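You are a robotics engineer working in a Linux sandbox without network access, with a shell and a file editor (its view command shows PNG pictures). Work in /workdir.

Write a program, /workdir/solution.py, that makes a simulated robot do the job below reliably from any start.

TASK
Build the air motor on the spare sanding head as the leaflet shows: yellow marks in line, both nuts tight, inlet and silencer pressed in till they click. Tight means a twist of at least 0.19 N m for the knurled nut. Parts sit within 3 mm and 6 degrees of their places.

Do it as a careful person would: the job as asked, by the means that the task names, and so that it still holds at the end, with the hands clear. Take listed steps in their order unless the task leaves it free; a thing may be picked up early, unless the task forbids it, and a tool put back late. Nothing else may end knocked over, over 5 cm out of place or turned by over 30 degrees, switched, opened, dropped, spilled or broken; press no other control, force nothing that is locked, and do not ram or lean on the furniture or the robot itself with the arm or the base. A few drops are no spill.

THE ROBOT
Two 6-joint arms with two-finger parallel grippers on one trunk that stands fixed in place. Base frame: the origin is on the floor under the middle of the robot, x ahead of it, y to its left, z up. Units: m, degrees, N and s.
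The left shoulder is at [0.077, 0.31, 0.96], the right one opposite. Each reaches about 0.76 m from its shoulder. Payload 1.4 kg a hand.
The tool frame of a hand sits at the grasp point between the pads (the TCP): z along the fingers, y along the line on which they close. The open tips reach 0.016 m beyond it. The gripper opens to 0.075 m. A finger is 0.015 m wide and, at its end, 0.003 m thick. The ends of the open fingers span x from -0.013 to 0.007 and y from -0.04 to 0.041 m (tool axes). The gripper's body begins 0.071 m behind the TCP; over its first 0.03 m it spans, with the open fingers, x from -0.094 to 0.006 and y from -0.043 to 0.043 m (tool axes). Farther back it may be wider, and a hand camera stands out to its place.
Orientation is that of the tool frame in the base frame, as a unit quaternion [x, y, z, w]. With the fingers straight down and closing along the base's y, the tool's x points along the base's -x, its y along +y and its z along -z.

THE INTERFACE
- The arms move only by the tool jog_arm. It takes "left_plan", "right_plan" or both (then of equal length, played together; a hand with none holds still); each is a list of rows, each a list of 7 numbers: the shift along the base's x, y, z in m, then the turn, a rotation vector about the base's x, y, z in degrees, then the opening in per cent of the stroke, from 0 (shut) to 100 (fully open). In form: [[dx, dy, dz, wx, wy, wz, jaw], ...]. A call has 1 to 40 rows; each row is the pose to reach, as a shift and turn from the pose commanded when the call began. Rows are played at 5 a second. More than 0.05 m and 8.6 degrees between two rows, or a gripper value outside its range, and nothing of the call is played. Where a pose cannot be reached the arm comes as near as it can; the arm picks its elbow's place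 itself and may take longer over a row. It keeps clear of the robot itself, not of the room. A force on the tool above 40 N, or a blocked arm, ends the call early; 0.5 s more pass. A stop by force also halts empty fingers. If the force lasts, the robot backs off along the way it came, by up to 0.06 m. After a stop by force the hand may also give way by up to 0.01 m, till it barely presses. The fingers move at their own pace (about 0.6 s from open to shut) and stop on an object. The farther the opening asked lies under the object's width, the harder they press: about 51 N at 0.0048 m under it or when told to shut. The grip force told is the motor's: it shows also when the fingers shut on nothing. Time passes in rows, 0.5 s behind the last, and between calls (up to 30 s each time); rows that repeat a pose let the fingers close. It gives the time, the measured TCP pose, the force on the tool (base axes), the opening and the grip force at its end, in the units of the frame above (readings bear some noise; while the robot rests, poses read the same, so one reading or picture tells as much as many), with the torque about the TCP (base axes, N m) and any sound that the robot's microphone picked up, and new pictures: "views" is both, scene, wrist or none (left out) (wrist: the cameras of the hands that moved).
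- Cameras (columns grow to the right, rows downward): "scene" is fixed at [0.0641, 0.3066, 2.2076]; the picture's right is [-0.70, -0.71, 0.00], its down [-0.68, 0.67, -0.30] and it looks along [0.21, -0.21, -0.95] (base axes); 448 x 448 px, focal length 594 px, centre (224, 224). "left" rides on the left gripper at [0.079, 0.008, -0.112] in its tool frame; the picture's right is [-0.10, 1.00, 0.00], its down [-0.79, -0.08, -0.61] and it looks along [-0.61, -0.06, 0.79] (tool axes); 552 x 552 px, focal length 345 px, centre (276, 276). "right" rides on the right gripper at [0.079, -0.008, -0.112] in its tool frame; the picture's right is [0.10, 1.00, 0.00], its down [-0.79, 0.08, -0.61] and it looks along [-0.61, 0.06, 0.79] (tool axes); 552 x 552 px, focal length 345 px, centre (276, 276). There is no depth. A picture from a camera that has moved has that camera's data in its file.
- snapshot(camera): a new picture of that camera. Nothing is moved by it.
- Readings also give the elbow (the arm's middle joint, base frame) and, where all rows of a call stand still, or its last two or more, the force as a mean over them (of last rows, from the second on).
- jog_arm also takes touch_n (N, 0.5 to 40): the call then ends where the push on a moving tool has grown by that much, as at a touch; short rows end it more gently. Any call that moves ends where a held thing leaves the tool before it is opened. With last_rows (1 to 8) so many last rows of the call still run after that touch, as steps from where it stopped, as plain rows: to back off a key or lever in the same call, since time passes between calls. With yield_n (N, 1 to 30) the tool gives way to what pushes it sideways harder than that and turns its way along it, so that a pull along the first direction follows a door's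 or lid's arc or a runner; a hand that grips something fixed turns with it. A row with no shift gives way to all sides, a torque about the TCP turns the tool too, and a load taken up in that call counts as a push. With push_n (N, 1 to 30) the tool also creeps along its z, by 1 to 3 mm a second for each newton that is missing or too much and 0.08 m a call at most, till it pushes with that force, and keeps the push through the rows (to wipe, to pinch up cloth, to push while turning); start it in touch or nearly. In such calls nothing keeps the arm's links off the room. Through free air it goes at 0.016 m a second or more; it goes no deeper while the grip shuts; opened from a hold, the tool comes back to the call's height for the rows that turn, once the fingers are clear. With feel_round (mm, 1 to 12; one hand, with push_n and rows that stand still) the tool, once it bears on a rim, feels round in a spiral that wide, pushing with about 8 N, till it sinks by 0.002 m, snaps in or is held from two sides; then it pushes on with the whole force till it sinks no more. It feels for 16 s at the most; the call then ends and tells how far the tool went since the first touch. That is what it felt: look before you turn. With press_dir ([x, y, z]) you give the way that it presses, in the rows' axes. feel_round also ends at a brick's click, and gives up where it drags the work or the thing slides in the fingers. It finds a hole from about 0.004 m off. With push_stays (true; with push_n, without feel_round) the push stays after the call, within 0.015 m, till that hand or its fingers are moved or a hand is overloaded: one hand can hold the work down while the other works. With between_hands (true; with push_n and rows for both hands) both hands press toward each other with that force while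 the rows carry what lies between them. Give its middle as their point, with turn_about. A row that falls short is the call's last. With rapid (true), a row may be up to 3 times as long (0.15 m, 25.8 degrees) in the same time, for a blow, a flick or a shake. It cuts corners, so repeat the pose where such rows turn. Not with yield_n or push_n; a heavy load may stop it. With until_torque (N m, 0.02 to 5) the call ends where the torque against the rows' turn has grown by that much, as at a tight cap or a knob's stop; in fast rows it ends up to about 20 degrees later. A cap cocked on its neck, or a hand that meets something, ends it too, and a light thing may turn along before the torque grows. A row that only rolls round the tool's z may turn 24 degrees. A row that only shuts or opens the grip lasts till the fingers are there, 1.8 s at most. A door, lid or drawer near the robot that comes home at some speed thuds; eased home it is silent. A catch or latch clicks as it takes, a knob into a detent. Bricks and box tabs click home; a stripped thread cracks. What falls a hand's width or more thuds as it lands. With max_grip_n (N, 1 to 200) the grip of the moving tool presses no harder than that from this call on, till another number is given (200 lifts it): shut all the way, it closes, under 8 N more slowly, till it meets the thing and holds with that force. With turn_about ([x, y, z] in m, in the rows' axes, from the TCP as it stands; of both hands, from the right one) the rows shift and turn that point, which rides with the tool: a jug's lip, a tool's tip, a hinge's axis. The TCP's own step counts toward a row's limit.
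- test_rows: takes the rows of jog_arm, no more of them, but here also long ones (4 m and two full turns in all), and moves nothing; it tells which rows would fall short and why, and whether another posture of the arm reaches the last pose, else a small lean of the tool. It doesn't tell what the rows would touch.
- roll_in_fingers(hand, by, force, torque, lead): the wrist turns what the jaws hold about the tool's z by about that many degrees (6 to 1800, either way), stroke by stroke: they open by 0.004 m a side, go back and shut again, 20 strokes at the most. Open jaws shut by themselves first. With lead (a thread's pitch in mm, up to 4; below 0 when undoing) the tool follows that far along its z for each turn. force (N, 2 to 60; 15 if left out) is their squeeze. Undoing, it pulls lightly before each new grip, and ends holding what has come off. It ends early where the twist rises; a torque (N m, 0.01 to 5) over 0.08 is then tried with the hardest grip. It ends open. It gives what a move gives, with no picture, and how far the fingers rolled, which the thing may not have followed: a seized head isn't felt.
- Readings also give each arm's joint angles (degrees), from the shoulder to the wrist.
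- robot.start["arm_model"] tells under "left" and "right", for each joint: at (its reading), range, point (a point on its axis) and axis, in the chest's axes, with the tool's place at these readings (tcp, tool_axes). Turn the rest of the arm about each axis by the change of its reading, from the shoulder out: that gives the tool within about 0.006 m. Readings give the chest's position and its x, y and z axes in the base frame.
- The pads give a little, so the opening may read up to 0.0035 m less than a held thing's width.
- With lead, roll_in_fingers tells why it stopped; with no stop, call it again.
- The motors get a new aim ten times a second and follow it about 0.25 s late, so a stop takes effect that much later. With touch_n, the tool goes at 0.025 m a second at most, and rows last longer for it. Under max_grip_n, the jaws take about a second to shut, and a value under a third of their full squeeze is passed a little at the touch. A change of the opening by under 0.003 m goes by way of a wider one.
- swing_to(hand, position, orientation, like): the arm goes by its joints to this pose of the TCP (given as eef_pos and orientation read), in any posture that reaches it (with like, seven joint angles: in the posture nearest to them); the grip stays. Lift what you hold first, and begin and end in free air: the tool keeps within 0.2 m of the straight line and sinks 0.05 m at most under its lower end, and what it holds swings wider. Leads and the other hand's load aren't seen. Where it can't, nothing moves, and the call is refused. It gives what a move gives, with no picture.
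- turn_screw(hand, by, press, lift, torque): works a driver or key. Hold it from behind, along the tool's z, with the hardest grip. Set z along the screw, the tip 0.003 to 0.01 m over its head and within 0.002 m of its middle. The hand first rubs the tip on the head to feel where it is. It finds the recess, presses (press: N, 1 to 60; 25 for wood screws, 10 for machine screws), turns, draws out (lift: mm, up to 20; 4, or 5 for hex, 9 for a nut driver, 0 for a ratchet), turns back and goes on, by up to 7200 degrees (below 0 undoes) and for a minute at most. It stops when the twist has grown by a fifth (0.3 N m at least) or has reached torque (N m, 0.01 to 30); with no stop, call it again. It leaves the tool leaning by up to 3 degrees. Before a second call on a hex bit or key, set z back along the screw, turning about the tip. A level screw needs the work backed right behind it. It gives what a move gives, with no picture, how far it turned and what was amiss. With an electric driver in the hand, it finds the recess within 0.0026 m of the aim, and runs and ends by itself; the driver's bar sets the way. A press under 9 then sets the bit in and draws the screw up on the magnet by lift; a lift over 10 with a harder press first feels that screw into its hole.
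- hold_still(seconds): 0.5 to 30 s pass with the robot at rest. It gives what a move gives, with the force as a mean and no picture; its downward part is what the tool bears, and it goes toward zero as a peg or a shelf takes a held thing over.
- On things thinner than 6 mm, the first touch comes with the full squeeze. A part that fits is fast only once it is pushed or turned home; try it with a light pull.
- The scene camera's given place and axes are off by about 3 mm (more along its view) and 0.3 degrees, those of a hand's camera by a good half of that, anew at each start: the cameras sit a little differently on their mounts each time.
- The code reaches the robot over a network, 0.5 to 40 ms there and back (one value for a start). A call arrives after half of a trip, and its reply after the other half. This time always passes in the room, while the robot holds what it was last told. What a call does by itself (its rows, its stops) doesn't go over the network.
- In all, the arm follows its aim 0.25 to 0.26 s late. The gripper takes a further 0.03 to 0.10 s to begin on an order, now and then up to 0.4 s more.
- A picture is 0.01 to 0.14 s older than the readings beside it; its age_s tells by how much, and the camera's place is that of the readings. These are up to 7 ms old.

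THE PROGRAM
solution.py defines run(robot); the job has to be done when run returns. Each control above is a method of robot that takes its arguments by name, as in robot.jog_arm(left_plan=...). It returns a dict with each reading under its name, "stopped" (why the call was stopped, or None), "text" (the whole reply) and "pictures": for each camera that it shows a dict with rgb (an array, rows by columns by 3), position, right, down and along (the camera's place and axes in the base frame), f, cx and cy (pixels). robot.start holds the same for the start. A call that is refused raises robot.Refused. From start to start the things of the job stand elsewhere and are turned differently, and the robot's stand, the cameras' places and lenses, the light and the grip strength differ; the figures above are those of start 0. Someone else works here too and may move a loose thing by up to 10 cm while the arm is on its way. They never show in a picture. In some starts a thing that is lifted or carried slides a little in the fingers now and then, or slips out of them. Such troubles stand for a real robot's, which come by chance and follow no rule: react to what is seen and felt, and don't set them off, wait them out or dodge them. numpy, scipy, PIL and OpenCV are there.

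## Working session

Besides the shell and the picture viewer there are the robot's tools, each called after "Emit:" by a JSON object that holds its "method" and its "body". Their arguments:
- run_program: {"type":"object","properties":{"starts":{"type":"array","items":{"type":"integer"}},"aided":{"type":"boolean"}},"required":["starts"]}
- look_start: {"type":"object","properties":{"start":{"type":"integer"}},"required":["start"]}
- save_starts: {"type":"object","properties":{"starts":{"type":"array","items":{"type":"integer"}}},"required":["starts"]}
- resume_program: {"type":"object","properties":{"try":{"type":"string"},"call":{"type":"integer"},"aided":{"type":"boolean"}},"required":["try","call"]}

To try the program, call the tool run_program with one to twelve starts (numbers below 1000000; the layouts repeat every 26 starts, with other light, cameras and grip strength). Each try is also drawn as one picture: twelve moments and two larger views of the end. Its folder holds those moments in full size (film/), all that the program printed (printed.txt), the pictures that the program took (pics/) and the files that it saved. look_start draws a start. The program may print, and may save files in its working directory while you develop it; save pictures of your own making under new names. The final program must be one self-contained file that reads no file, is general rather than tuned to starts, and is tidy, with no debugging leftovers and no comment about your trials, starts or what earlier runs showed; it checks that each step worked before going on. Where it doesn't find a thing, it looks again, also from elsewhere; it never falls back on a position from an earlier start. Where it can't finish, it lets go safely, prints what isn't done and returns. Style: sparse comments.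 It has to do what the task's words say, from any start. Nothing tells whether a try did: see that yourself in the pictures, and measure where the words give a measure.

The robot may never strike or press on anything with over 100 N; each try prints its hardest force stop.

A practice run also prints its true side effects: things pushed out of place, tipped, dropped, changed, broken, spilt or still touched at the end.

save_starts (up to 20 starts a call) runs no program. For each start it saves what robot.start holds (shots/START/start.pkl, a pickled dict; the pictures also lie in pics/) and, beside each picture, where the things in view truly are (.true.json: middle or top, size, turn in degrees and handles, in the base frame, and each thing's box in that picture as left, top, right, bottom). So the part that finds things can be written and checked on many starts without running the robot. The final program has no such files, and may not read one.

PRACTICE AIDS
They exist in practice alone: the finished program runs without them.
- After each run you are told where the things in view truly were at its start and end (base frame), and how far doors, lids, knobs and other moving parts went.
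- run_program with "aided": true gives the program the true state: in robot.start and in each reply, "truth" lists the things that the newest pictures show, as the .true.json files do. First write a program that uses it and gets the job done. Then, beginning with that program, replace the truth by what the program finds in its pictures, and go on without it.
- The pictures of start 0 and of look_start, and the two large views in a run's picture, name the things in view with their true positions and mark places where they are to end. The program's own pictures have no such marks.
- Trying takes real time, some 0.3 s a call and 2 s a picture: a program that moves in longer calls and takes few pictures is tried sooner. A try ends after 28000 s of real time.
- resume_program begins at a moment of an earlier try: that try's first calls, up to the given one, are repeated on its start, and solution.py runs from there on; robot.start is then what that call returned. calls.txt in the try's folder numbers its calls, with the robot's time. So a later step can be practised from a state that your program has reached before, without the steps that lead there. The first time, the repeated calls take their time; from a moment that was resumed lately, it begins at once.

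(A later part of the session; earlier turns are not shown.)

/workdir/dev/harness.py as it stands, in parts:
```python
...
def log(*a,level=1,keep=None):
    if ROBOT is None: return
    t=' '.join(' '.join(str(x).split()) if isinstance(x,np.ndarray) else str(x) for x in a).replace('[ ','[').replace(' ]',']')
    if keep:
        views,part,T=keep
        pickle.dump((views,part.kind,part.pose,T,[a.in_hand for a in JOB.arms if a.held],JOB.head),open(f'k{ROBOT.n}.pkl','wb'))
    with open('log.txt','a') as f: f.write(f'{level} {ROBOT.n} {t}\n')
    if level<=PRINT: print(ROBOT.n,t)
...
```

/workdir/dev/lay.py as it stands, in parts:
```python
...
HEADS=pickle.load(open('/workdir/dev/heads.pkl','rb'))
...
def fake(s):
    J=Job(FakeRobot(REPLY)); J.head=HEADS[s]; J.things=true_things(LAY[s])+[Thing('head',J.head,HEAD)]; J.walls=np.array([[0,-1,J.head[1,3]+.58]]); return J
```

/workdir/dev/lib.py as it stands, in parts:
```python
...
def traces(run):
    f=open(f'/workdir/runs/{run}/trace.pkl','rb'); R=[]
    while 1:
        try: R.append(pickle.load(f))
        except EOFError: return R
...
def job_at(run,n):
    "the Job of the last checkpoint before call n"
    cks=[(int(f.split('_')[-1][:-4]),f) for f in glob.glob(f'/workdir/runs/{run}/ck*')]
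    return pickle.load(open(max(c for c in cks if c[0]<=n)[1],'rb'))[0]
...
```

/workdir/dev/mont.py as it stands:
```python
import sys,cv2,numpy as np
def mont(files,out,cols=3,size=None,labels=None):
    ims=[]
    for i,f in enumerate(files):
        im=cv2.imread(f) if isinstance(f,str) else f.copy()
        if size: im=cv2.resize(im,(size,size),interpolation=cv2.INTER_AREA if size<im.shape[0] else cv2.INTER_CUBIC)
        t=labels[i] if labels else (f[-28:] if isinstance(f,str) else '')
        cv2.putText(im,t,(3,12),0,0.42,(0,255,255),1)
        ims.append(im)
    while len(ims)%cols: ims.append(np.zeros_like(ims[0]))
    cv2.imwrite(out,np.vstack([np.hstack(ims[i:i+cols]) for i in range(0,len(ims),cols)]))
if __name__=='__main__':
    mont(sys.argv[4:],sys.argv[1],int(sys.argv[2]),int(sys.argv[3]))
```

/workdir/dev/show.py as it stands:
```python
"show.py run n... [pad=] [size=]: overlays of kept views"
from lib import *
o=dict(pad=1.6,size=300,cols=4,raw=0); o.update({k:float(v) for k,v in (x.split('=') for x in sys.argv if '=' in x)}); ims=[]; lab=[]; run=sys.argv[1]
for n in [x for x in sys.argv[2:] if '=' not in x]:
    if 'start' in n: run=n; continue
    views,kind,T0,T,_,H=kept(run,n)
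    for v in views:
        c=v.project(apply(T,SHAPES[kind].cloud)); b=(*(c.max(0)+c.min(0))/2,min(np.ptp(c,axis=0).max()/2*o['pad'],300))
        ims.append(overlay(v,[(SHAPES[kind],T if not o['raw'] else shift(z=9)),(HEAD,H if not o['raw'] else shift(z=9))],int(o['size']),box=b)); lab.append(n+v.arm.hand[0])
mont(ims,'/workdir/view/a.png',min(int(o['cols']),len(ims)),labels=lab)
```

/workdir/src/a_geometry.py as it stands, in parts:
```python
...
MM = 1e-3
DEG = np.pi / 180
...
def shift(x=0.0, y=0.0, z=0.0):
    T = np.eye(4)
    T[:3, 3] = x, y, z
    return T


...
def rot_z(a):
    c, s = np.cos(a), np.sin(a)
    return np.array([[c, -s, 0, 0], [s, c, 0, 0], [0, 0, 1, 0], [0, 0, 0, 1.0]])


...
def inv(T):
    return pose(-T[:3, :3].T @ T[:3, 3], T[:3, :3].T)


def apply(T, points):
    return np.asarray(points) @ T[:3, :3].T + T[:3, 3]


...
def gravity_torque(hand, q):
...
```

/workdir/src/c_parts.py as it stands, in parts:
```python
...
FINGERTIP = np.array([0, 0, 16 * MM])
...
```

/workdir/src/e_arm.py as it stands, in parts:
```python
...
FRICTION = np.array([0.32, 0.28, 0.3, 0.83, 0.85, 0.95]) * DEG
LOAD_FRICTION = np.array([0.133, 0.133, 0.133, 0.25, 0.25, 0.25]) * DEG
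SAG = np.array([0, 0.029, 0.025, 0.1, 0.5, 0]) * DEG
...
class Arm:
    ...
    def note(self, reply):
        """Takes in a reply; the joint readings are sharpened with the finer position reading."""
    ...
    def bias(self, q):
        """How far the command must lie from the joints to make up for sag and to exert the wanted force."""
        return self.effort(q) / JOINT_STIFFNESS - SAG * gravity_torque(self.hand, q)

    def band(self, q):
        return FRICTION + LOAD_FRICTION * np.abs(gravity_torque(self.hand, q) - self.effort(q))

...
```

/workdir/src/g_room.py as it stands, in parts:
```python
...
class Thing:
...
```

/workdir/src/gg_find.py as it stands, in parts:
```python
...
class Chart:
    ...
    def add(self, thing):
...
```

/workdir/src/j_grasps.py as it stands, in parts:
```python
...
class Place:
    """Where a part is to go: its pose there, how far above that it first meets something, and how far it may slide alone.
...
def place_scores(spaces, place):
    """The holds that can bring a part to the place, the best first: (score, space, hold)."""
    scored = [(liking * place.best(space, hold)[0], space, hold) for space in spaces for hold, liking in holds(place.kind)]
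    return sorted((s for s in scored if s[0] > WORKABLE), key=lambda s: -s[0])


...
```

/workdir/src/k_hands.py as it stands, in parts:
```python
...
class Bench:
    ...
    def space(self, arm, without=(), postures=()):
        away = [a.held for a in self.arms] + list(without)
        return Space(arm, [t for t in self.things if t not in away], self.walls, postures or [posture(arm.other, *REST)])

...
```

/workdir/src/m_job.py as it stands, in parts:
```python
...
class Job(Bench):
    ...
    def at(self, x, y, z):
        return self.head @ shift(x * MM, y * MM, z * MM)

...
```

```bash
cd /workdir; cat src/b_shapes.py; sed -n 1,110p src/a_geometry.py; cat dev/lib.py | head -120
```

```text
# ---------------------------------------------------------------- shapes

class Prism:
    """An upright prism over a rounded rectangle. Sizes are given in millimetres.

    edges names what a camera can follow: the top rim (t), the bottom rim (b), the sides (s).
    """

    def __init__(self, half_x, half_y, radius, z0, z1, x=0, y=0, yaw=0, edges="tbs", solid=True):
        self.core = np.array([half_x - radius, half_y - radius]) * MM
        self.radius, self.z0, self.z1 = radius * MM, z0 * MM, z1 * MM
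        self.frame = shift(x * MM, y * MM) @ rot_z(yaw * DEG)
        self.into = inv(self.frame)
        self.edges, self.solid = edges, solid

    def flat_gap(self, local):
        d = np.abs(local[..., :2]) - self.core
        return norm(np.maximum(d, 0)) + np.minimum(d.max(-1), 0) - self.radius

    def distance(self, points):
        local = apply(self.into, points)
        flat = self.flat_gap(local)
        high = np.maximum(self.z0 - local[:, 2], local[:, 2] - self.z1)
        return np.hypot(np.maximum(flat, 0), np.maximum(high, 0)) + np.minimum(np.maximum(flat, high), 0)

    def hides(self, eye, points, grow):
        start = apply(self.into, points)
        ray = apply(self.into, eye) - start
        rise = np.where(np.abs(ray[:, 2]) < 1e-9, 1e-9, ray[:, 2])
        ends = (np.array([[self.z0 - grow], [self.z1 + grow]]) - start[:, 2]) / rise
        near, far = np.maximum(ends.min(0), 0), np.minimum(ends.max(0), 1)
        speed = np.maximum(norm(ray[:, :2]), 1e-9)
        closest = -(start[:, :2] * ray[:, :2]).sum(1) / speed ** 2
        spread = np.linspace(-1, 1, 11)[:, None] * norm(self.core) / speed if self.core.any() else np.zeros((1, 1))
        steps = np.clip(closest + spread, near, far)
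        return (near < far) & (self.flat_gap(start + steps[..., None] * ray).min(0) < grow)

    def outline(self, spacing):
        """Points round the prism with their outward normals."""
        points, normals = [], []
        for k, corner in enumerate(self.core * [[1, 1], [-1, 1], [-1, -1], [1, -1]]):
            count = max(int(self.radius * np.pi / 2 / spacing), 4 if self.radius > 1.5 * MM else 0)
            for a in (k + (np.arange(count) + 0.5) / max(count, 1)) * np.pi / 2:
                normals.append([np.cos(a), np.sin(a), 0])
                points.append(np.r_[corner, 0] + self.radius * np.array(normals[-1]))
            a, length = (k + 1) * np.pi / 2, 2 * self.core[k % 2]
            normal, count = np.array([np.cos(a), np.sin(a), 0]), int(length / spacing)
            for t in (np.arange(count) + 0.5) / max(count, 1) * length:
                normals.append(normal)
                points.append(np.r_[corner, 0] + self.radius * normal + t * np.cross(UP, normal))
        return apply(self.frame, points), np.array(normals) @ self.frame[:3, :3].T

    def contour(self, eye, spacing):
        """Points on the two upright lines that bound the prism as seen from the eye."""
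        eye = apply(self.into, eye)[:2]
        corners = self.core * [[1, 1], [-1, 1], [-1, -1], [1, -1]]
        rays = corners - eye
        if self.flat_gap(eye) < 2 * MM:
            return np.zeros((0, 3))
        bearing = np.arctan2(rays[:, 1], rays[:, 0])
        spread = np.arcsin(self.radius / norm(rays))
        count = max(2, int((self.z1 - self.z0) / spacing))
        heights = self.z0 + (np.arange(count) + 0.8) / (count + 0.6) * (self.z1 - self.z0)
        points = []
        for way in (1, -1):
            k = np.argmax(way * wrap(bearing - bearing[0]) + spread)
            a = bearing[k] + way * (spread[k] + np.pi / 2)
            points += [[*(corners[k] + self.radius * np.array([np.cos(a), np.sin(a)])), z] for z in heights]
        return apply(self.frame, points)


def disc(radius, z0, z1, x=0, y=0, edges="tbs"):
    return Prism(radius, radius, radius, z0, z1, x, y, edges=edges)


def ring(radius, z, x=0, y=0, face="t"):
    return Prism(radius, radius, radius, z, z, x, y, edges=face, solid=False)


class Shape:
    """A rigid thing made of prisms; lines are further edges, each (from, to, normal of its face).

    With a tint, a direction in colour space, only the outline counts, where that tint falls off outward.
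    """

    def __init__(self, prisms, spacing=2.0, lines=(), tint=None):
        self.prisms, self.spacing, self.tint = prisms, spacing * MM, tint
        self.solids = [p for p in prisms if p.solid]
        rows = [np.zeros((0, 12))]
        for p in prisms:
            for name, z, cap in (("t", p.z1, UP), ("b", p.z0, -UP)):
                if name in p.edges:
                    points, normals = p.outline(self.spacing)
                    caps = np.tile(cap, (len(points), 1))
                    rows.append(np.hstack([points + z * UP, np.cross(UP, normals), caps, normals if p.solid else caps]))
        for a, b, normal in lines:
            a, b = np.array(a) * MM, np.array(b) * MM
            count = max(2, int(norm(b - a) / self.spacing))
            rows.append([np.r_[a + (b - a) * (i + 0.5) / count, unit(b - a), normal, normal] for i in range(count)])
        self.rims = np.vstack(rows)
        self.centre = self.rims[:, :3].mean(0) if len(self.rims) else np.zeros(3)
        self.height = max((p.z1 for p in self.solids), default=0)
        self.reach = max((norm(p.frame[:2, 3]) + norm(p.core) + p.radius for p in self.solids), default=0)

    def distance(self, points):
        return np.min([p.distance(points) for p in self.solids], axis=0)

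    def hides(self, eye, points, grow):
        hidden = np.zeros(len(points), bool)
        for p in self.solids:
            hidden |= p.hides(eye, points, grow)
        return hidden

    def edges(self, eye):
        """Points and tangents of the edges that can be seen from the eye, in the shape's frame."""
        towards = unit(eye - self.rims[:, :3])
        cap, side = (towards * self.rims[:, 6:9]).sum(1), (towards * self.rims[:, 9:]).sum(1)
        facing = np.maximum(cap, side) > 0.08
        if self.tint is not None and self.solids:
            facing &= cap * side < 0
        sides = np.vstack([np.zeros((0, 3))] + [p.contour(eye, self.spacing) for p in self.prisms if "s" in p.edges])
        points = np.vstack([self.rims[facing, :3], sides])
        tangents = np.vstack([self.rims[facing, 3:6], np.tile(UP, (len(sides), 1))])
        seen = ~self.hides(eye, points, -0.15 * MM)
        return points[seen], tangents[seen]

    def cloud(self):
        """Points all over the surface."""
        spacing, parts = min(1.6 * self.spacing, self.spacing + 2 * MM), []
        for p in self.solids:
            points = p.outline(spacing)[0]
            parts += [points + z * UP for z in np.linspace(p.z0, p.z1, 2 + int((p.z1 - p.z0) / spacing))]
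            grid = np.array(list(itertools.product(*(np.arange(-h, h, spacing) for h in p.core + p.radius), [p.z1])))
            parts.append(apply(p.frame, grid[p.flat_gap(grid) < -0.3 * spacing]))
        points = np.vstack(parts)
        return points[self.distance(points + 0.1 * MM * UP) > -0.05 * MM]


class Hulls:
    """A body made of convex pieces, each given by its corners."""

    def __init__(self, pieces):
        self.pieces, self.corners = pieces, np.vstack(pieces)
        planes = [np.unique(ConvexHull(corners).equations.round(6), axis=0) for corners in pieces]
        self.planes, self.first = np.vstack(planes), np.cumsum([0] + [len(p) for p in planes[:-1]])

    def heights(self, points):
        return points @ self.planes[:, :3].T + self.planes[:, 3]

    def distance(self, points):
        return np.maximum.reduceat(self.heights(points), self.first, axis=1).min(1)

    def hides(self, eye, points, grow):
        here, there = self.heights(points) - grow - MM, self.heights(eye) - grow - MM
        crossing = here / np.where(here == there, 1e-12, here - there)
        enters = np.maximum.reduceat(np.where(here > 0, np.where(there < 0, crossing, 2), 0), self.first, axis=1)
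        leaves = np.minimum.reduceat(np.where(there > 0, np.where(here < 0, crossing, -1), 1), self.first, axis=1)
        return (enters < leaves).any(1)
"""Builds the air motor on the sanding head, step by step as the leaflet shows."""
import collections
import functools
import itertools

import cv2
import numpy as np
from scipy.spatial import ConvexHull, cKDTree
from scipy.spatial.transform import Rotation

cv2.setNumThreads(1)

MM = 1e-3
DEG = np.pi / 180
TABLE_Z = 0.74
SIDE = {"left": 1, "right": -1}
UP = np.array([0.0, 0.0, 1.0])


class Failure(Exception):
    """A step did not work out."""


class Lost(Failure):
    """A part is not where it should be."""


# ---------------------------------------------------------------- geometry

def norm(v):
    return np.linalg.norm(v, axis=-1)


def unit(v):
    return v / np.maximum(norm(v), 1e-12)[..., None]


def wrap(angle, period=2 * np.pi):
    return (angle + period / 2) % period - period / 2


def shift(x=0.0, y=0.0, z=0.0):
    T = np.eye(4)
    T[:3, 3] = x, y, z
    return T


def rot_x(a):
    c, s = np.cos(a), np.sin(a)
    return np.array([[1, 0, 0, 0], [0, c, -s, 0], [0, s, c, 0], [0, 0, 0, 1.0]])


def rot_y(a):
    c, s = np.cos(a), np.sin(a)
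    return np.array([[c, 0, s, 0], [0, 1, 0, 0], [-s, 0, c, 0], [0, 0, 0, 1.0]])


def rot_z(a):
    c, s = np.cos(a), np.sin(a)
    return np.array([[c, -s, 0, 0], [s, c, 0, 0], [0, 0, 1, 0], [0, 0, 0, 1.0]])


def pose(position, rotation):
    T = shift(*position)
    T[:3, :3] = rotation
    return T


def inv(T):
    return pose(-T[:3, :3].T @ T[:3, 3], T[:3, :3].T)


def apply(T, points):
    return np.asarray(points) @ T[:3, :3].T + T[:3, 3]


def turn(rotvec):
    return cv2.Rodrigues(np.asarray(rotvec, float))[0]


def nudged(T, d):
    return pose(T[:3, 3] + d[:3], turn(d[3:]) @ T[:3, :3])


def turned_about(T, pivot, rotvec):
    R = turn(rotvec)
    return pose(pivot + R @ (T[:3, 3] - pivot), R @ T[:3, :3])


def gap(A, B):
    """The shift and turn, in base axes, that lead from pose B to pose A."""
    return np.r_[A[:3, 3] - B[:3, 3], Rotation.from_matrix(A[:3, :3] @ B[:3, :3].T).as_rotvec()]


def yaw_of(T):
    return np.arctan2(T[1, 0], T[0, 0])


def upright(T):
    return shift(*T[:3, 3]) @ rot_z(yaw_of(T))


def tilt_of(T):
    return np.arccos(np.clip(T[2, 2], -1, 1))


def flat_distance(A, B):
    return norm(A[:2, 3] - B[:2, 3])


import os
os.environ['OPENBLAS_NUM_THREADS']='1'
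import sys,glob,pickle,time,json
sys.path.insert(0,'/workdir/dev')
from mont import mont
if os.path.exists('/workdir/view/a.png') and not os.environ.get('BG'): os.remove('/workdir/view/a.png')
for _f in sorted(glob.glob('/workdir/src/*.py')): exec(compile(open(_f).read(),_f,'exec'))
np.set_printoptions(suppress=True,linewidth=200)
def campose(p): return pose(p['position'],Rotation.from_matrix(np.c_[p['right'],p['down'],p['along']]).as_matrix())
def overlay(view,items,size=400,pad=1.25,gamma=.7,box=None):
    px=[view.edges(s,T)[1] for s,T in items]; a=px[0] if len(px[0]) else view.project(items[0][1][None,:3,3])
    c=(a.max(0)+a.min(0))/2; r=max((a.max(0)-a.min(0)).max()/2*pad,14)
    if box is not None: c,r=np.array(box[:2],float),box[2]
    k=size/(2*r); M=np.array([[-k,0,size/2+k*c[0]],[0,-k,size/2+k*c[1]]])
    im=cv2.warpAffine((255*(view.rgb[...,::-1]/255.)**gamma).astype('u1'),M,(size,size),flags=cv2.INTER_CUBIC)
    for a,col in zip(px,[(0,0,255),(0,255,255),(255,0,255),(255,255,0)]*9):
        for u in a: cv2.circle(im,tuple(np.round((M@np.r_[u,1])*16).astype(int)),14,col,-1,cv2.LINE_AA,4)
    return im
def tune(make,par,obs,freedom,free=None,iters=5,marks=None):
    "fit shape parameters; obs: list of [views,T]"
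    par=dict(par); keys=free or list(par)
    for it in range(iters):
        sh=make(**par); A=np.eye(len(keys))*2; b=np.zeros(len(keys)); reach=max(1.5,4-it)
        alt=[make(**{**par,k:par[k]+1e-5}) for k in keys]; sup=[]
        for n,o in enumerate(obs):
            f=Fit(o[0],sh,o[1],freedom,start=o[2] if len(o)>2 else None,reaches=(reach,reach),marks=marks[n] if marks else None); o[2:]=[f.pose]; T=f.pose; sup.append(f.support)
            rows=[]
            for v in o[0]:
                local,px,nr=v.edges(sh,T)
                if len(local)<5: continue
                e,w=v.find_edges(px,nr,reach); w=w/(1+(e/(reach/3))**2)
                PJ=np.einsum('ni,nij->nj',nr,pixel_jacobian(v,apply(T,local),T[:3,3])); cols=[]
                for s2 in alt:
                    l2=s2.edges(apply(inv(T),v.camera[:3,3]))[0]
                    from scipy.spatial import cKDTree
                    d,i=cKDTree(l2).query(local); dl=(l2[i]-local)*(d<1e-6)[:,None]/1e-5
                    cols.append((PJ[:,:3]*(dl@T[:3,:3].T)).sum(1))
                rows.append(np.column_stack([PJ@freedom*(0 if marks else 1),*cols,e,w]))
            if not rows: continue
            R=np.vstack(rows); J=R[:,:-2]; H=J.T@(R[:,-1:]*J); g=J.T@(R[:,-1]*R[:,-2]); S=H[6:,:6]@np.linalg.inv(H[:6,:6]+np.eye(6))
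            A+=H[6:,6:]-S@H[:6,6:]; b+=g[6:]
        d=np.clip(np.linalg.solve(A,b)*1.3,-2,2)
        for k,x in zip(keys,d): par[k]=round(par[k]+x,3)+1.1e-4
    print({k:round(float(v),2) for k,v in par.items()},'support',np.round(np.percentile(sup,[0,50]),2))
    return par
class FakeRobot:
    def __init__(s,reply): s.start=reply
    def snapshot(s,camera): return {'pictures':{camera:s.pic}}
def logview(a,e):
    a.note(e['reply']); a.command,a.sag=e['command'],e['sag']; a.robot.pic=e['p']; v=a.view(); v.tag=e['tag']; return v
U=np.r_[[MM]*3,[DEG]*3]
def surveys(): return {int(d.split('start')[1]):d for d in sorted(glob.glob('/workdir/runs/01[0-3]_start*')) if os.path.exists(d+'/log.pkl')}
def loadlog(d): return [e for e in pickle.load(open(d+'/log.pkl','rb')) if e['h']!='scene']
NAMES={'ball bearing':'bearing','motor shaft':'shaft','end plate':'plate','rotor':'rotor','motor cylinder':'cylinder','vane':'vane','motor cover':'cover','washer':'washer','knurled nut':'nut','air inlet':'inlet','silencer':'silencer','vane block':'block','parts board':'board'}
def truths(log):
    out={}
    for e in log:
        for t in e.get('truth') or []:
            if t['name'] in NAMES: out[(t['name'],*t['centre'])]=(NAMES[t['name']],shift(*t['centre'][:2],t['foot_top_z'][0])@rot_z((t['yaw']+90)*DEG))
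    return list(out.values())
exec(compile(open('/workdir/dev/harness.py').read(),'harness','exec'))
def kept(run,n): return pickle.load(open(f'/workdir/runs/{run}/k{n}.pkl','rb'))

def traces(run):
    f=open(f'/workdir/runs/{run}/trace.pkl','rb'); R=[]
    while 1:
        try: R.append(pickle.load(f))
        except EOFError: return R
def scatter(pts,size=(420,330),xs=1,ys=.5):
    "pts: x,y,colour,marker"
    P=np.array(pts,float); lo,hi=P[:,:2].min(0),P[:,:2].max(0); lo,hi=lo-.05*(hi-lo),hi+.05*(hi-lo); im=np.full((size[1],size[0],3),255,'u1')
    f=lambda x,y:(int((x-lo[0])/(hi[0]-lo[0])*size[0]),int((hi[1]-y)/(hi[1]-lo[1])*size[1]))
    for x in np.arange(np.ceil(lo[0]/xs),hi[0]/xs)*xs: cv2.line(im,f(x,lo[1]),f(x,hi[1]),(210,)*3); cv2.putText(im,f'{x:g}',(f(x,0)[0],size[1]-3),0,.35,(0,0,0))
    for y in np.arange(np.ceil(lo[1]/ys),hi[1]/ys)*ys: cv2.line(im,f(lo[0],y),f(hi[0],y),(210,)*3); cv2.putText(im,f'{y:g}',(1,f(0,y)[1]),0,.35,(0,0,0))
    for x,y,c,m in P: cv2.drawMarker(im,f(x,y),[(0,0,0),(0,0,255),(0,160,0),(255,0,0),(255,0,255),(0,160,255)][int(c)],[0,1,3,4][int(m)],6)
    return im
def job_at(run,n):
    "the Job of the last checkpoint before call n"
    cks=[(int(f.split('_')[-1][:-4]),f) for f in glob.glob(f'/workdir/runs/{run}/ck*')]
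    return pickle.load(open(max(c for c in cks if c[0]<=n)[1],'rb'))[0]
def walk(run,a,b,rows=()):
    J=job_at(run,a)
    for r in traces(run):
        if a<=r['n']<=b:
            arm=[x for x in J.arms if x.hand==r['h']][0]; arm.note(r['reply']); arm.command=r['c'][-1]; arm.force=r['force']; arm.force_point=r['fp']
            tip=lambda T:(apply(inv(J.head)@T,FINGERTIP)/MM).round(1)
            print(r['n'],r['h'][0],r['by'],len(r['c']),tip(arm.tool),(arm.q/DEG).round().astype(int),r['w'][:3],round(r['width']/MM,1),(r['reply']['stopped'] or '')[:30])
            if r['n'] in rows:
                for c in r['c']: print('    ',tip(arm.forward(c+arm.error(c+arm.offset))),(c/DEG).round().astype(int))
def picview(f,opening=.002):
    p=json.load(open(f[:-3]+'json')); p['rgb']=cv2.imread(f)[...,::-1].copy(); h='left' if 'left' in f else 'right'
    if 'f' not in p: print(p.keys())
    return View(p,campose(p),CAMERA_MOUNT[h],opening)
```

```bash
cd /workdir; cat dev/w.py dev/sm.py; for s in 54 59; do echo == $s; grep -n "STEP\|TROUBLE\|turn rotor\|inspect" runs/032_start$s/log.txt | awk '$0!~/Traceback/' | cut -c1-150 | sed -n '/STEP 5/,$p' | head -24; done
```

```text
from lib import *
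walk(sys.argv[1],int(sys.argv[2]),int(sys.argv[3]),[int(x) for x in sys.argv[4:]])
"sm.py run: per step engage looks / presses / troubles / last inspect z"
import sys,glob,re
K='be sh pl ro cy v1 v2 v3 v4 v5 pl be co w1 w2 n1 t1 n2 t2 in si'.split()
for d in sorted(glob.glob(f'/workdir/runs/{sys.argv[1]}_*')):
    try: L=open(d+'/log.txt').read()
    except: continue
    out=[]
    for b in L.split(' STEP ')[1:]:
        i=int(b.split()[0]); z=re.findall(r'inspect \[(.*?)\] (\S+)',b)
        out.append(K[i]+':'+str(max(b.count(' engage')-1,b.count(' stroke')))+'P'*b.count('PRESS')+'T'*b.count('TROUBLE')+'D'*(b.count('DETOUR')+b.count('ASIDE'))+'S'*b.count('STOP')+(f'({z[-1][0].split()[2]},{z[-1][1][1:]})' if z and (abs(float(z[-1][0].split()[2]))>.9 or float(z[-1][1])<.6) else ''))
    s=int(d.split('start')[1]); print(f'{s}/{s%26}',' '.join(out))
== 54
163:0 341 STEP 5 563 None
185:1 358   turn rotor -144 -16
188:1 364   inspect [-0.1 -0.3 0.3 0.6 0.1 0.3] 0.72 22
189:0 364 STEP 6 613 None
211:1 381   turn rotor -91 -69
214:1 387   inspect [0.3 -1. 29.3 1.4 0.5 0.1] 0.84 131
219:1 394   inspect [0.8 -1.4 29.1 0.9 0.1 -2.7] 0.86 132
224:1 400   inspect [0.2 -0.1 5. 0.3 0.5 -0.1] 0.41 38
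229:1 407   inspect [-0. -0.4 5.4 0.8 0. 0.1] 0.46 38
234:1 414   inspect [-0.3 0. 5.6 -0.1 -0.6 -0.] 0.47 38
239:1 420   inspect [0. 0.1 4.6 -0.3 0.2 0.2] 0.32 38
241:1 423   inspect [0. 0. 0. 0. 0. 0.] 0.0 11
243:1 426   inspect [0.2 -0.1 4.1 0.2 0.4 0.2] 0.71 17
246:-1 431 TROUBLE the vane does not go down to its seat
252:1 505   inspect [-0. 0. 3.2 -0.1 -0. 0.] 0.16 17
254:1 507   inspect [0. 0. 0. 0. 0. 0.] 0.0 11
256:1 510   inspect [0.1 0.1 4.6 -0.1 0.2 0.2] 0.63 19
261:1 517   inspect [0.3 0.1 4.2 -0.3 0.8 0.2] 0.47 34
266:1 524   inspect [0.3 0.1 3.9 -0.2 0.7 0.4] 0.4 34
271:1 530   inspect [0.3 -0. 3.9 0.1 0.7 0.2] 0.38 34
273:1 533   inspect [0. -0.1 -0. 0.2 0.1 -0.2] 0.09 11
275:1 536   inspect [0.2 0. 3.7 -0. 0.4 0.2] 0.59 17
280:1 543   inspect [0.3 0.1 3.9 -0.3 0.8 0.3] 0.38 34
282:1 546   inspect [0.1 -0.3 4.6 0.6 0.3 -0.5] 0.26 19
== 59
125:0 185 STEP 5 227 None
147:1 202   turn rotor -85 -75
150:1 208   inspect [-0.1 -0.6 0.5 1.3 -0.1 0.] 0.74 22
151:0 208 STEP 6 288 None
181:1 229   turn rotor -85 -75
184:1 235   inspect [0.2 -0.2 -1.2 0.4 0.4 -0.2] 0.22 0
186:1 238   inspect [0.6 -0.7 1. 1.7 1.3 -0.6] 0.5 12
187:0 238 STEP 7 379 None
209:1 255   turn rotor -65 -95
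212:1 261   inspect [0. 0. 3.4 0.1 -0.1 -0.2] 0.29 34
214:1 264   inspect [0. 0. 0. 0. 0. 0.] 0.0 11
216:1 267   inspect [0. -0.2 4.1 0.4 -0. -0.3] 0.53 17
221:1 274   inspect [0.3 0.2 6.5 -0.4 0.7 0.3] 0.21 42
223:1 277   inspect [0. 0. 0. 0. 0. 0.] 0.0 11
225:1 280   inspect [-0.1 0. -0.1 -0. -0.2 -0.] 0.18 11
226:-1 280 TROUBLE vane gone
309:1 440   turn rotor -83 -77
312:1 446   inspect [0.3 -0. 5.8 0. 0.6 -0.1] 0.37 39
314:1 449   inspect [0.1 -0.6 -1.2 1.5 0.2 -0.4] 0.1 0
316:1 452   inspect [0.3 0. 2.8 -0.1 0.8 0.2] 0.6 15
321:1 459   inspect [-0.2 -0.1 2.1 0.1 -0.6 -0.] 0.39 26
323:1 462   inspect [-0.1 -0.3 -1.5 0.6 -0.4 0.2] 0.45 0
324:0 462 STEP 8 908 None
376:1 499   turn rotor -101 -59
```

```bash
cd /workdir/dev; ./lg 032_start54 364 388 2; python3 w.py 032_start54 370 386; python3 show.py 032_start54 380 387 pad=3.5 size=380 cols=4; ls ../runs/032_start54/k3[78]*
```

```text
364 inspect [-.1 -.3 .3 .6 .1 .3] .72 22
364 STEP 6 613 None
364 FETCH vane [.566 .271 .744] left 1.62 pitch 50
366 relocate vane [1.1 .5 0 .6 .9 -.3] .62 37
367 land [.08 -.34 .25 .33 .23 -.1] [-1.7 1.7 .5] q3 120
368 relocate vane [.5 .5 0 0 .4 .2] .76 40
368 pick miss [2.1 -1.4 0] [.3 .2 -.1]
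369 land [-.03 -.05 -.45 .65 .41 -.02] [2.2 -.2 .9] q3 118
370 relocate vane [.5 .2 0 .4 .4 .1] .79 39
370 pick miss [-.8 .8 -1.2] [.1 .2 0]
371 width 9.8 29.4
375 land [.08 -.3 .14 .14 -.03 -.16] [0 1.2 1.7] q3 66
377 held [-1.1 .1 -1.9 .6 -.9 .5] .9 91
377 mate [0 -.5 .2 .1 -.2 3.6] .76 335
377 engage [2.3 -1.5 -12.8 0 .9 4.5]
378 land [.16 .04 -.37 .51 -.76 -.09] [-.4 -1.1 -1.1] q3 59
381 held [.9 -.1 .2 .2 .3 0] .89 35
381 mate [-.5 .1 -.2 0 -.1 -5.4] .79 249
381 engage [.7 -1.5 13.2 -.1 -1.6 -5.2]
381 turn rotor -91 -69
387 inspect [.3 -1. 29.3 1.4 .5 .1] .84 131
387 PRESS vane right 1.31 29.3
371 l grip 2 [ 31.5 324.5  32.3] [ -7  37 118 -22  11  10] [ 1.2 -0.1  0. ] 9.8 
372 l follow 7 [ 29.3 324.9  70.5] [ -7  30 117 -14  11  10] [-0.3 -0.4 -3.9] 9.8 
373 r follow 8 [ -70.1 -179.5  153.2] [ 1 27 91 45 29 55] [-0.5  0.6 -1.1] 75.0 
374 l follow 23 [ -1.8 -18.2 193.1] [-47  47  57  37  33  33] [ 0.9 -0.8  0.5] 9.8 
375 l follow 9 [  2.5 -13.6 148.9] [-46  47  66  27  32  33] [-1.4  0.5 -0.3] 9.8 
378 l follow 7 [  4.7 -15.9 139.9] [-46  52  59  33  34  38] [0.  0.8 0.1] 9.8 
379 l rub 37 [  2.2 -15.1 123.7] [-46  53  60  32  34  38] [ 2.8 -2.  -0.3] 9.8 
382 l follow 21 [-13.9  -9.6 136. ] [-32  42  80  15 -29 -27] [-6.1  3.3 -0.1] 9.8 
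383 l relax 1 [-13.8  -9.8 136.5] [-32  42  79  16 -29 -27] [ 1.8 -0.2  0.1] 9.8 
384 l grip 2 [-13.7  -9.8 136.6] [-32  42  79  16 -29 -27] [ 1.8 -0.9  0.9] 20.8 
385 l follow 4 [-14.4 -11.  170.9] [-32  40  76  21 -29 -27] [-0.6  0.  -1.2] 20.8 
../runs/032_start54/k370.pkl
../runs/032_start54/k377.pkl
../runs/032_start54/k381.pkl
../runs/032_start54/k387.pklTraceback (most recent call last):
  File "/workdir/dev/show.py", line 6, in <module>
    views,kind,T0,T,_,H=kept(run,n)
                        ~~~~^^^^^^^
  File "/workdir/dev/lib.py", line 62, in kept
    def kept(run,n): return pickle.load(open(f'/workdir/runs/{run}/k{n}.pkl','rb'))
                                        ~~~~^^^^^^^^^^^^^^^^^^^^^^^^^^^^^^^^^^^^^^
FileNotFoundError: [Errno 2] No such file or directory: '/workdir/runs/032_start54/k380.pkl'
```

View /workdir/view/a.png

```text
The path /workdir/view/a.png does not exist. Please provide a valid path.
```

```bash
cd /workdir/dev; cat > fr.py <<'E'
from lib import *
import sys
for run in sorted(glob.glob('/workdir/runs/032*')):
    run=run.split('/')[-1]; R=traces(run)
    for h in ('left','right'):
        rows=[[] for _ in range(6)]
        for r in R:
            if r['h']!=h or r['by']!='follow' or len(r['c'])<5 or r['reply']['stopped'] or r['force'].any(): continue
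            c=r['c']; ease=not np.allclose(c[-1],c[-2]); ce=c[-2]; cp=c[-4 if ease else -3]; cpp=c[-5 if ease else -4]
            q=r['r']+r['off']; g=gravity_torque(h,q); band=FRICTION+LOAD_FRICTION*np.abs(g); bias=-SAG*g
            for j in range(6):
                d=ce[j]-cp[j]; d2=cp[j]-cpp[j]
                if abs(d)>.25*DEG and d*d2>0 and abs(d+d2)>1.5*DEG:
                    rows[j].append((np.sign(d),(ce[j]-bias[j]-r['r'][j])/DEG,band[j]/DEG))
        out=[]
        for j in range(6):
            a=np.array(rows[j])
            if len(a)<6: out.append('-'); continue
            A=np.c_[a[:,0]*a[:,2],np.ones(len(a))]; x=np.linalg.lstsq(A,a[:,1],rcond=None)[0]
            e0=a[:,1]-A[:,0]; e=a[:,1]-A@x
            out.append(f'{x[0]:.2f}{x[1]:+.2f} {np.sqrt(np.mean(e0**2)):.2f}>{e.std():.2f}'.replace('0.','.'))
        print(run[-2:],h[0],' | '.join(out))
E
python3 fr.py
```

```text
52 l .90-.01 .23>.23 | 1.07+.05 .33>.31 | .96-.18 .51>.47 | 1.19+.08 .39>.35 | 1.20+.04 .25>.18 | .99+.03 .23>.23
52 r 1.11-.04 .24>.24 | 1.04-.01 .29>.28 | 1.04+.02 .46>.46 | 1.12+.00 .36>.35 | 1.23-.02 .28>.20 | 1.10+.08 .30>.27
54 l .71+.05 .28>.26 | 1.10+.08 .42>.38 | 1.12-.07 .60>.58 | 1.15+.01 .41>.38 | 1.03-.05 .18>.17 | 1.06+.04 .32>.31
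54 r .88-.06 .22>.20 | .80-.01 .70>.65 | .80+.03 .86>.84 | .96-.06 .52>.52 | 1.19-.03 .25>.19 | 1.05+.08 .27>.25
57 l 1.01+.08 .21>.19 | 1.07-.03 .26>.24 | 1.06+.10 .45>.44 | 1.28-.06 .42>.33 | 1.13+.10 .23>.19 | 1.02-.07 .21>.19
57 r .81-.12 .24>.19 | 1.08+.01 .27>.25 | 1.10-.09 .39>.37 | 1.09-.01 .32>.31 | 1.39+.01 .40>.20 | 1.34+.04 .55>.45
59 l .89+.17 .28>.22 | .99+.15 .32>.29 | 1.06-.19 .60>.56 | .97+.15 .44>.41 | .99-.06 .18>.17 | .96-.09 .22>.19
59 r 1.23-.09 .24>.21 | .95+.04 .25>.24 | 1.12-.01 .44>.43 | 1.12+.08 .34>.32 | 1.26-.02 .30>.20 | 1.06+.09 .28>.26
60 l 1.03+.02 .18>.18 | .99+.08 .27>.26 | 1.15+.04 .57>.55 | 1.30-.04 .38>.26 | 1.11+.03 .24>.22 | .94+.06 .26>.25
60 r 1.15-.05 .22>.21 | .98-.01 .31>.30 | 1.08+.01 .43>.42 | 1.17-.03 .34>.30 | 1.26+.03 .31>.21 | 1.14+.06 .26>.22
61 l .93+.07 .27>.26 | .99+.11 .40>.38 | 1.00-.15 .62>.61 | .90+.11 .45>.43 | 1.28-.01 .32>.20 | 1.19-.03 .28>.23
61 r .84-.09 .32>.29 | 1.04+.11 .39>.37 | 1.09-.22 .73>.69 | 1.19+.05 .53>.50 | 1.22-.06 .28>.21 | 1.08+.11 .33>.31
62 l .66+.05 .25>.21 | 1.04-.03 .31>.31 | 1.09+.24 .48>.41 | 1.27-.20 .43>.32 | 1.30+.02 .35>.23 | 1.35+.03 .51>.39
62 r 1.04-.08 .22>.20 | .94+.06 .35>.33 | .98-.02 .61>.61 | 1.11+.01 .31>.29 | 1.32-.07 .32>.14 | 1.09+.06 .26>.23
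63 l 1.15+.02 .30>.30 | 1.08+.07 .39>.36 | .98-.03 .56>.56 | 1.07-.08 .42>.41 | 1.32+.01 .32>.16 | 1.04+.02 .31>.31
63 r 1.01+.07 .27>.26 | 1.24+.00 .40>.25 | 1.24-.09 .43>.38 | 1.09+.01 .37>.36 | 1.35+.00 .38>.23 | 1.60+.00 .69>.40
64 l 1.08+.00 .28>.28 | 1.06-.15 .45>.42 | 1.05+.23 .67>.63 | 1.30-.11 .52>.42 | 1.18-.06 .75>.73 | 1.27+.02 .37>.26
64 r .97-.07 .27>.26 | 1.11-.13 .36>.33 | 1.00+.17 .49>.46 | 1.18-.10 .38>.32 | 1.22+.03 .29>.21 | 1.13+.08 .36>.33
65 l .84+.13 .23>.17 | 1.01-.03 .14>.14 | 1.05-.09 .19>.16 | .92+.13 .32>.27 | 1.15+.06 .21>.16 | .96-.09 .26>.24
65 r .90-.02 .21>.20 | .97-.03 .22>.21 | 1.11+.03 .33>.31 | .89+.07 .28>.25 | 1.22-.01 .28>.20 | .92-.01 .21>.20
67 l 1.00+.13 .30>.27 | 1.08+.07 .36>.32 | 1.07-.05 .59>.58 | 1.21-.01 .46>.41 | 1.24-.06 .29>.18 | 1.16-.15 .28>.24
67 r 1.15-.04 .23>.23 | .99-.03 .39>.39 | 1.24-.08 .64>.59 | 1.20+.16 .45>.39 | 1.28-.05 .32>.21 | 1.15+.01 .31>.28
71 l 1.12+.15 .27>.22 | 1.11-.05 .28>.25 | 1.07+.05 .43>.42 | 1.14-.07 .35>.32 | 1.26+.00 .29>.17 | 1.44-.09 .51>.31
71 r 1.17-.02 .22>.21 | 1.10+.01 .29>.26 | 1.03-.02 .37>.37 | 1.14-.07 .29>.25 | 1.31+.00 .33>.18 | 1.25+.01 .37>.28
```

```bash
cd /workdir/dev; python3 w.py 032_start54 382 382 382 | cut -c1-90; cat > vt.py <<'E'
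from lib import *
import re
for run in sorted(glob.glob('/workdir/runs/03[12]*')):
    run=run.split('/')[-1]; L=open(f'/workdir/runs/{run}/log.txt').read().split('\n'); R={r['n']:r for r in traces(run)}; out=[]
    for i,l in enumerate(L):
        if 'turn rotor' in l:
            n=int(l.split()[1]); eng=[x for x in L[:i] if ' engage' in x][-1]; d=float(re.findall(r'\[(.*?)\]',eng)[0].split()[2]); ne=int(eng.split()[1])
            J=job_at(run,n)
            def tip(m):
                r=R[m]; arm=[x for x in J.arms if x.hand==r['h']][0]; arm.note(r['reply']); arm.command=r['c'][-1]; arm.force=r['force']; arm.force_point=r['fp']
                return apply(inv(J.head)@arm.tool,FINGERTIP)[2]/MM
            if n+1 not in R: continue
            z0=tip(max(m for m in R if m<=ne)); ins=[x for x in L[i:] if ' inspect' in x]
            out.append(f"{l.split()[-2]}{l.split()[-1]}:{d:.0f}>{d+z0-tip(n+1):.0f}({float(re.findall(r'\[(.*?)\]',ins[0])[0].split()[2]) if ins else 0:.0f})")
    print(run[-2:],' '.join(out))
E
python3 vt.py
```

```text
382 l follow 21 [-13.9  -9.6 136. ] [-32  42  80  15 -29 -27] [-6.1  3.3 -0.1] 9.8 
     [  4.6 -15.9 138. ] [-46  50  61  27  35  38]
     [  6.1 -16.7 147.7] [-46  46  68  19  33  32]
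     [  4.9 -16.8 147.7] [-45  44  72  15  30  28]
     [  3.7 -16.8 147.6] [-45  43  75  12  27  25]
     [  2.4 -16.7 147.6] [-44  42  78   9  24  21]
     [  1.2 -16.5 147.6] [-43  40  80   6  20  18]
     [  0.  -16.3 147.6] [-43  39  82   4  17  15]
     [ -1.2 -16.  147.6] [-42  39  84   3  14  11]
     [ -2.3 -15.6 147.6] [-41  38  85   1  10   8]
     [ -3.5 -15.2 147.6] [-40  37  86   1   7   5]
     [ -4.6 -14.6 147.6] [-39  37  87   0   3   2]
     [ -5.6 -14.1 147.6] [-39  37  87   0  -1  -1]
     [ -8.4 -12.1 145.7] [-38  37  88   0  -4  -4]
     [-11.2 -10.1 144.1] [-37  37  87   3  -8  -7]
     [ -9.3 -11.3 130.9] [-36  39  85   3 -11 -10]
     [-11.3  -9.6 122.1] [-35  40  84   4 -15 -13]
     [-12.2  -8.8 122.3] [-34  41  83   6 -18 -17]
     [-13.   -7.9 122.4] [-33  42  82   8 -22 -20]
     [-13.8  -6.9 122.5] [-33  42  80  10 -25 -24]
     [-14.5  -5.9 122.7] [-32  43  78  13 -28 -27]
     [-14.5  -5.9 122.7] [-32  43  78  13 -28 -27]
27 -140-20:10>7(1) -88-72:8>6(1) -88-72:7>6(1) -88-72:11>7(1) -880:9>8(1)Traceback (most recent call last):
  File "/workdir/dev/vt.py", line 4, in <module>
    run=run.split('/')[-1]; L=open(f'/workdir/runs/{run}/log.txt').read().split('\n'); R={r['n']:r for r in traces(run)}; out=[]
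                              ~~~~^^^^^^^^^^^^^^^^^^^^^^^^^^^^^^^^
FileNotFoundError: [Errno 2] No such file or directory: '/workdir/runs/031_start28/log.txt'
```

```bash
cd /workdir/dev; sed -i "s#for run in sorted(glob.glob('/workdir/runs/03\[12\]\*')):#for run in sorted(os.path.dirname(f) for f in glob.glob('/workdir/runs/'+sys.argv[1]+'*/log.txt')):#" vt.py; python3 vt.py '03[12]'; cat lay.py
```

```text
27 -140-20:10>7(1) -88-72:8>6(1) -88-72:7>6(1) -88-72:11>7(1) -880:9>8(1)
30 
32 
34 -89-71:10>7(1) -88-72:11>4(1) -88-72:9>6(1) -82-78:9>6(1) -850:8>8(0)
40 
43 
44 -89-71:9>6(1) -88-72:11>6(-2) -87-73:10>6(0) -84-76:11>5(1) -85-75:7>6(0)
47 -131-29:11>5(0)
49 
50 -137-23:10>8(1) -89-71:10>5(1) -89-71:8>6(2) -88-72:7>5(0) -890:10>7(1)
51 -85-75:14>4(1) -89-71:15>4(1) -88-72:13>4(1) -84-76:13>3(1) -860:11>11(1)
52 -141-19:2>6(0) -85-75:12>2(5)
54 -144-16:11>3(0) -91-69:13>1(29) -90-70:10>2(1) -70-90:6>1(-0)
57 -116-44:12>7(0) -87-73:13>5(0) -90-70:13>5(0) -88-72:11>5(0) -880:10>10(-1)
59 -85-75:9>5(0) -85-75:6>6(-1) -65-95:11>1(3) -83-77:3>4(6) -101-59:9>5(0)
60 
61 -80-80:11>4(1)
62 -109-51:6>5(0) -88-72:9>5(1) -86-74:7>6(0) -84-76:8>5(0) -850:7>7(-0)
63 -132-28:10>8(1) -90-70:3>6(0) -88-72:7>5(1) -82-78:6>6(2) -880:12>2(1)
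64 -125-35:8>4(1) -98-62:10>5(1) -71-89:6>5(3) -88-72:13>2(29)
65 
67 -139-21:9>5(1) -88-72:12>1(29)
71 -134-26:10>7(1) -88-72:7>4(1) -88-72:6>7(1) -88-72:7>7(1) -840:9>8(1)
from lib import *
HEADS=pickle.load(open('/workdir/dev/heads.pkl','rb'))
def layout(s):
    "true things of layout s as far as known"
    ts={}
    for f in glob.glob('/workdir/shots/*/**/*.true.json',recursive=True):
        if int(f.split('/')[3])%26==s:
            j=json.load(open(f))
            for t in (j if isinstance(j,list) else j['things']): ts[(t['name'],*t['centre'])]=t
    for k,d in surveys().items():
        if k%26==s: ts.update({(t['name'],*t['centre']):t for e in loadlog(d)[:40] for t in e['truth']})
    for f in glob.glob('/workdir/runs/*/survey.pkl'):
        if int(f.split('start')[1].split('/')[0])%26==s: ts.update({(t['name'],*t['centre']):t for t in pickle.load(open(f,'rb'))[2]}); break
    return list(ts.values())
if not os.path.exists('/workdir/dev/layouts.pkl'): pickle.dump({s:layout(s) for s in range(26)},open('/workdir/dev/layouts.pkl','wb'))
LAY=pickle.load(open('/workdir/dev/layouts.pkl','rb')); REPLY=pickle.load(open('/workdir/shots/0/start.pkl','rb'))
def fake(s):
    J=Job(FakeRobot(REPLY)); J.head=HEADS[s]; J.things=true_things(LAY[s])+[Thing('head',J.head,HEAD)]; J.walls=np.array([[0,-1,J.head[1,3]+.58]]); return J
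```

```bash
cd /workdir/dev; cat > vd.py <<'E'
from lay import *
seen=set()
for s in range(26):
    if s not in HEADS: continue
    key=tuple((HEADS[s][:2,3]/.05).round())
    if key in seen: continue
    seen.add(key); J=fake(s)
    J.things=[t for t in J.things if t.kind in('head','leaflet','block','board')]
    for k,z in (('shaft',58),('plate',70),('rotor',80),('cylinder',80)):
        t=Thing(k,J.at(0,0,z)); t.built=True; J.things.append(t)
    sp=J.space(J.arms[0]); out=[]
    slot=J.at(0,0,80)@rot_z(-88*DEG); turns=[slot@rot_z(a*DEG)@inv(slot) for a in (-72,-40,-8)]
    for drop in (23,20,17,14,11):
        p=Place('vane',slot@shift(15.6*MM),30,(drop,),None,turns); sc=place_scores([sp],p)
        out.append(f'{sc[0][0]:.2f}/{np.arcsin(-sc[0][2][2,0])/DEG:.0f}' if sc else '-')
    print(s,HEADS[s][:2,3].round(2),out)
E
time python3 vd.py
```

```text
0 [ 0.49 -0.  ] ['1.39/40', '1.18/40', '1.02/60', '0.87/60', '0.77/60']
1 [0.44 0.05] ['1.44/25', '1.18/35', '1.02/60', '0.87/60', '0.77/60']
2 [ 0.54 -0.05] ['1.27/60', '1.16/60', '1.02/60', '0.88/60', '0.77/60']
4 [ 0.54 -0.  ] ['1.33/50', '1.17/50', '1.02/60', '0.87/60', '0.77/60']
5 [ 0.44 -0.1 ] ['0.71/40', '0.71/40', '0.70/60', '0.70/60', '0.70/60']
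6 [ 0.44 -0.05] ['1.38/40', '1.18/40', '1.02/60', '0.87/60', '0.77/60']
8 [ 0.39 -0.  ] ['1.44/25', '1.18/35', '1.01/60', '0.86/60', '0.76/60']
11 [ 0.39 -0.1 ] ['0.41/25', '0.41/25', '0.41/25', '0.32/25', '0.31/60']
real	0m1.424s
user	0m1.330s
sys	0m0.050s
```

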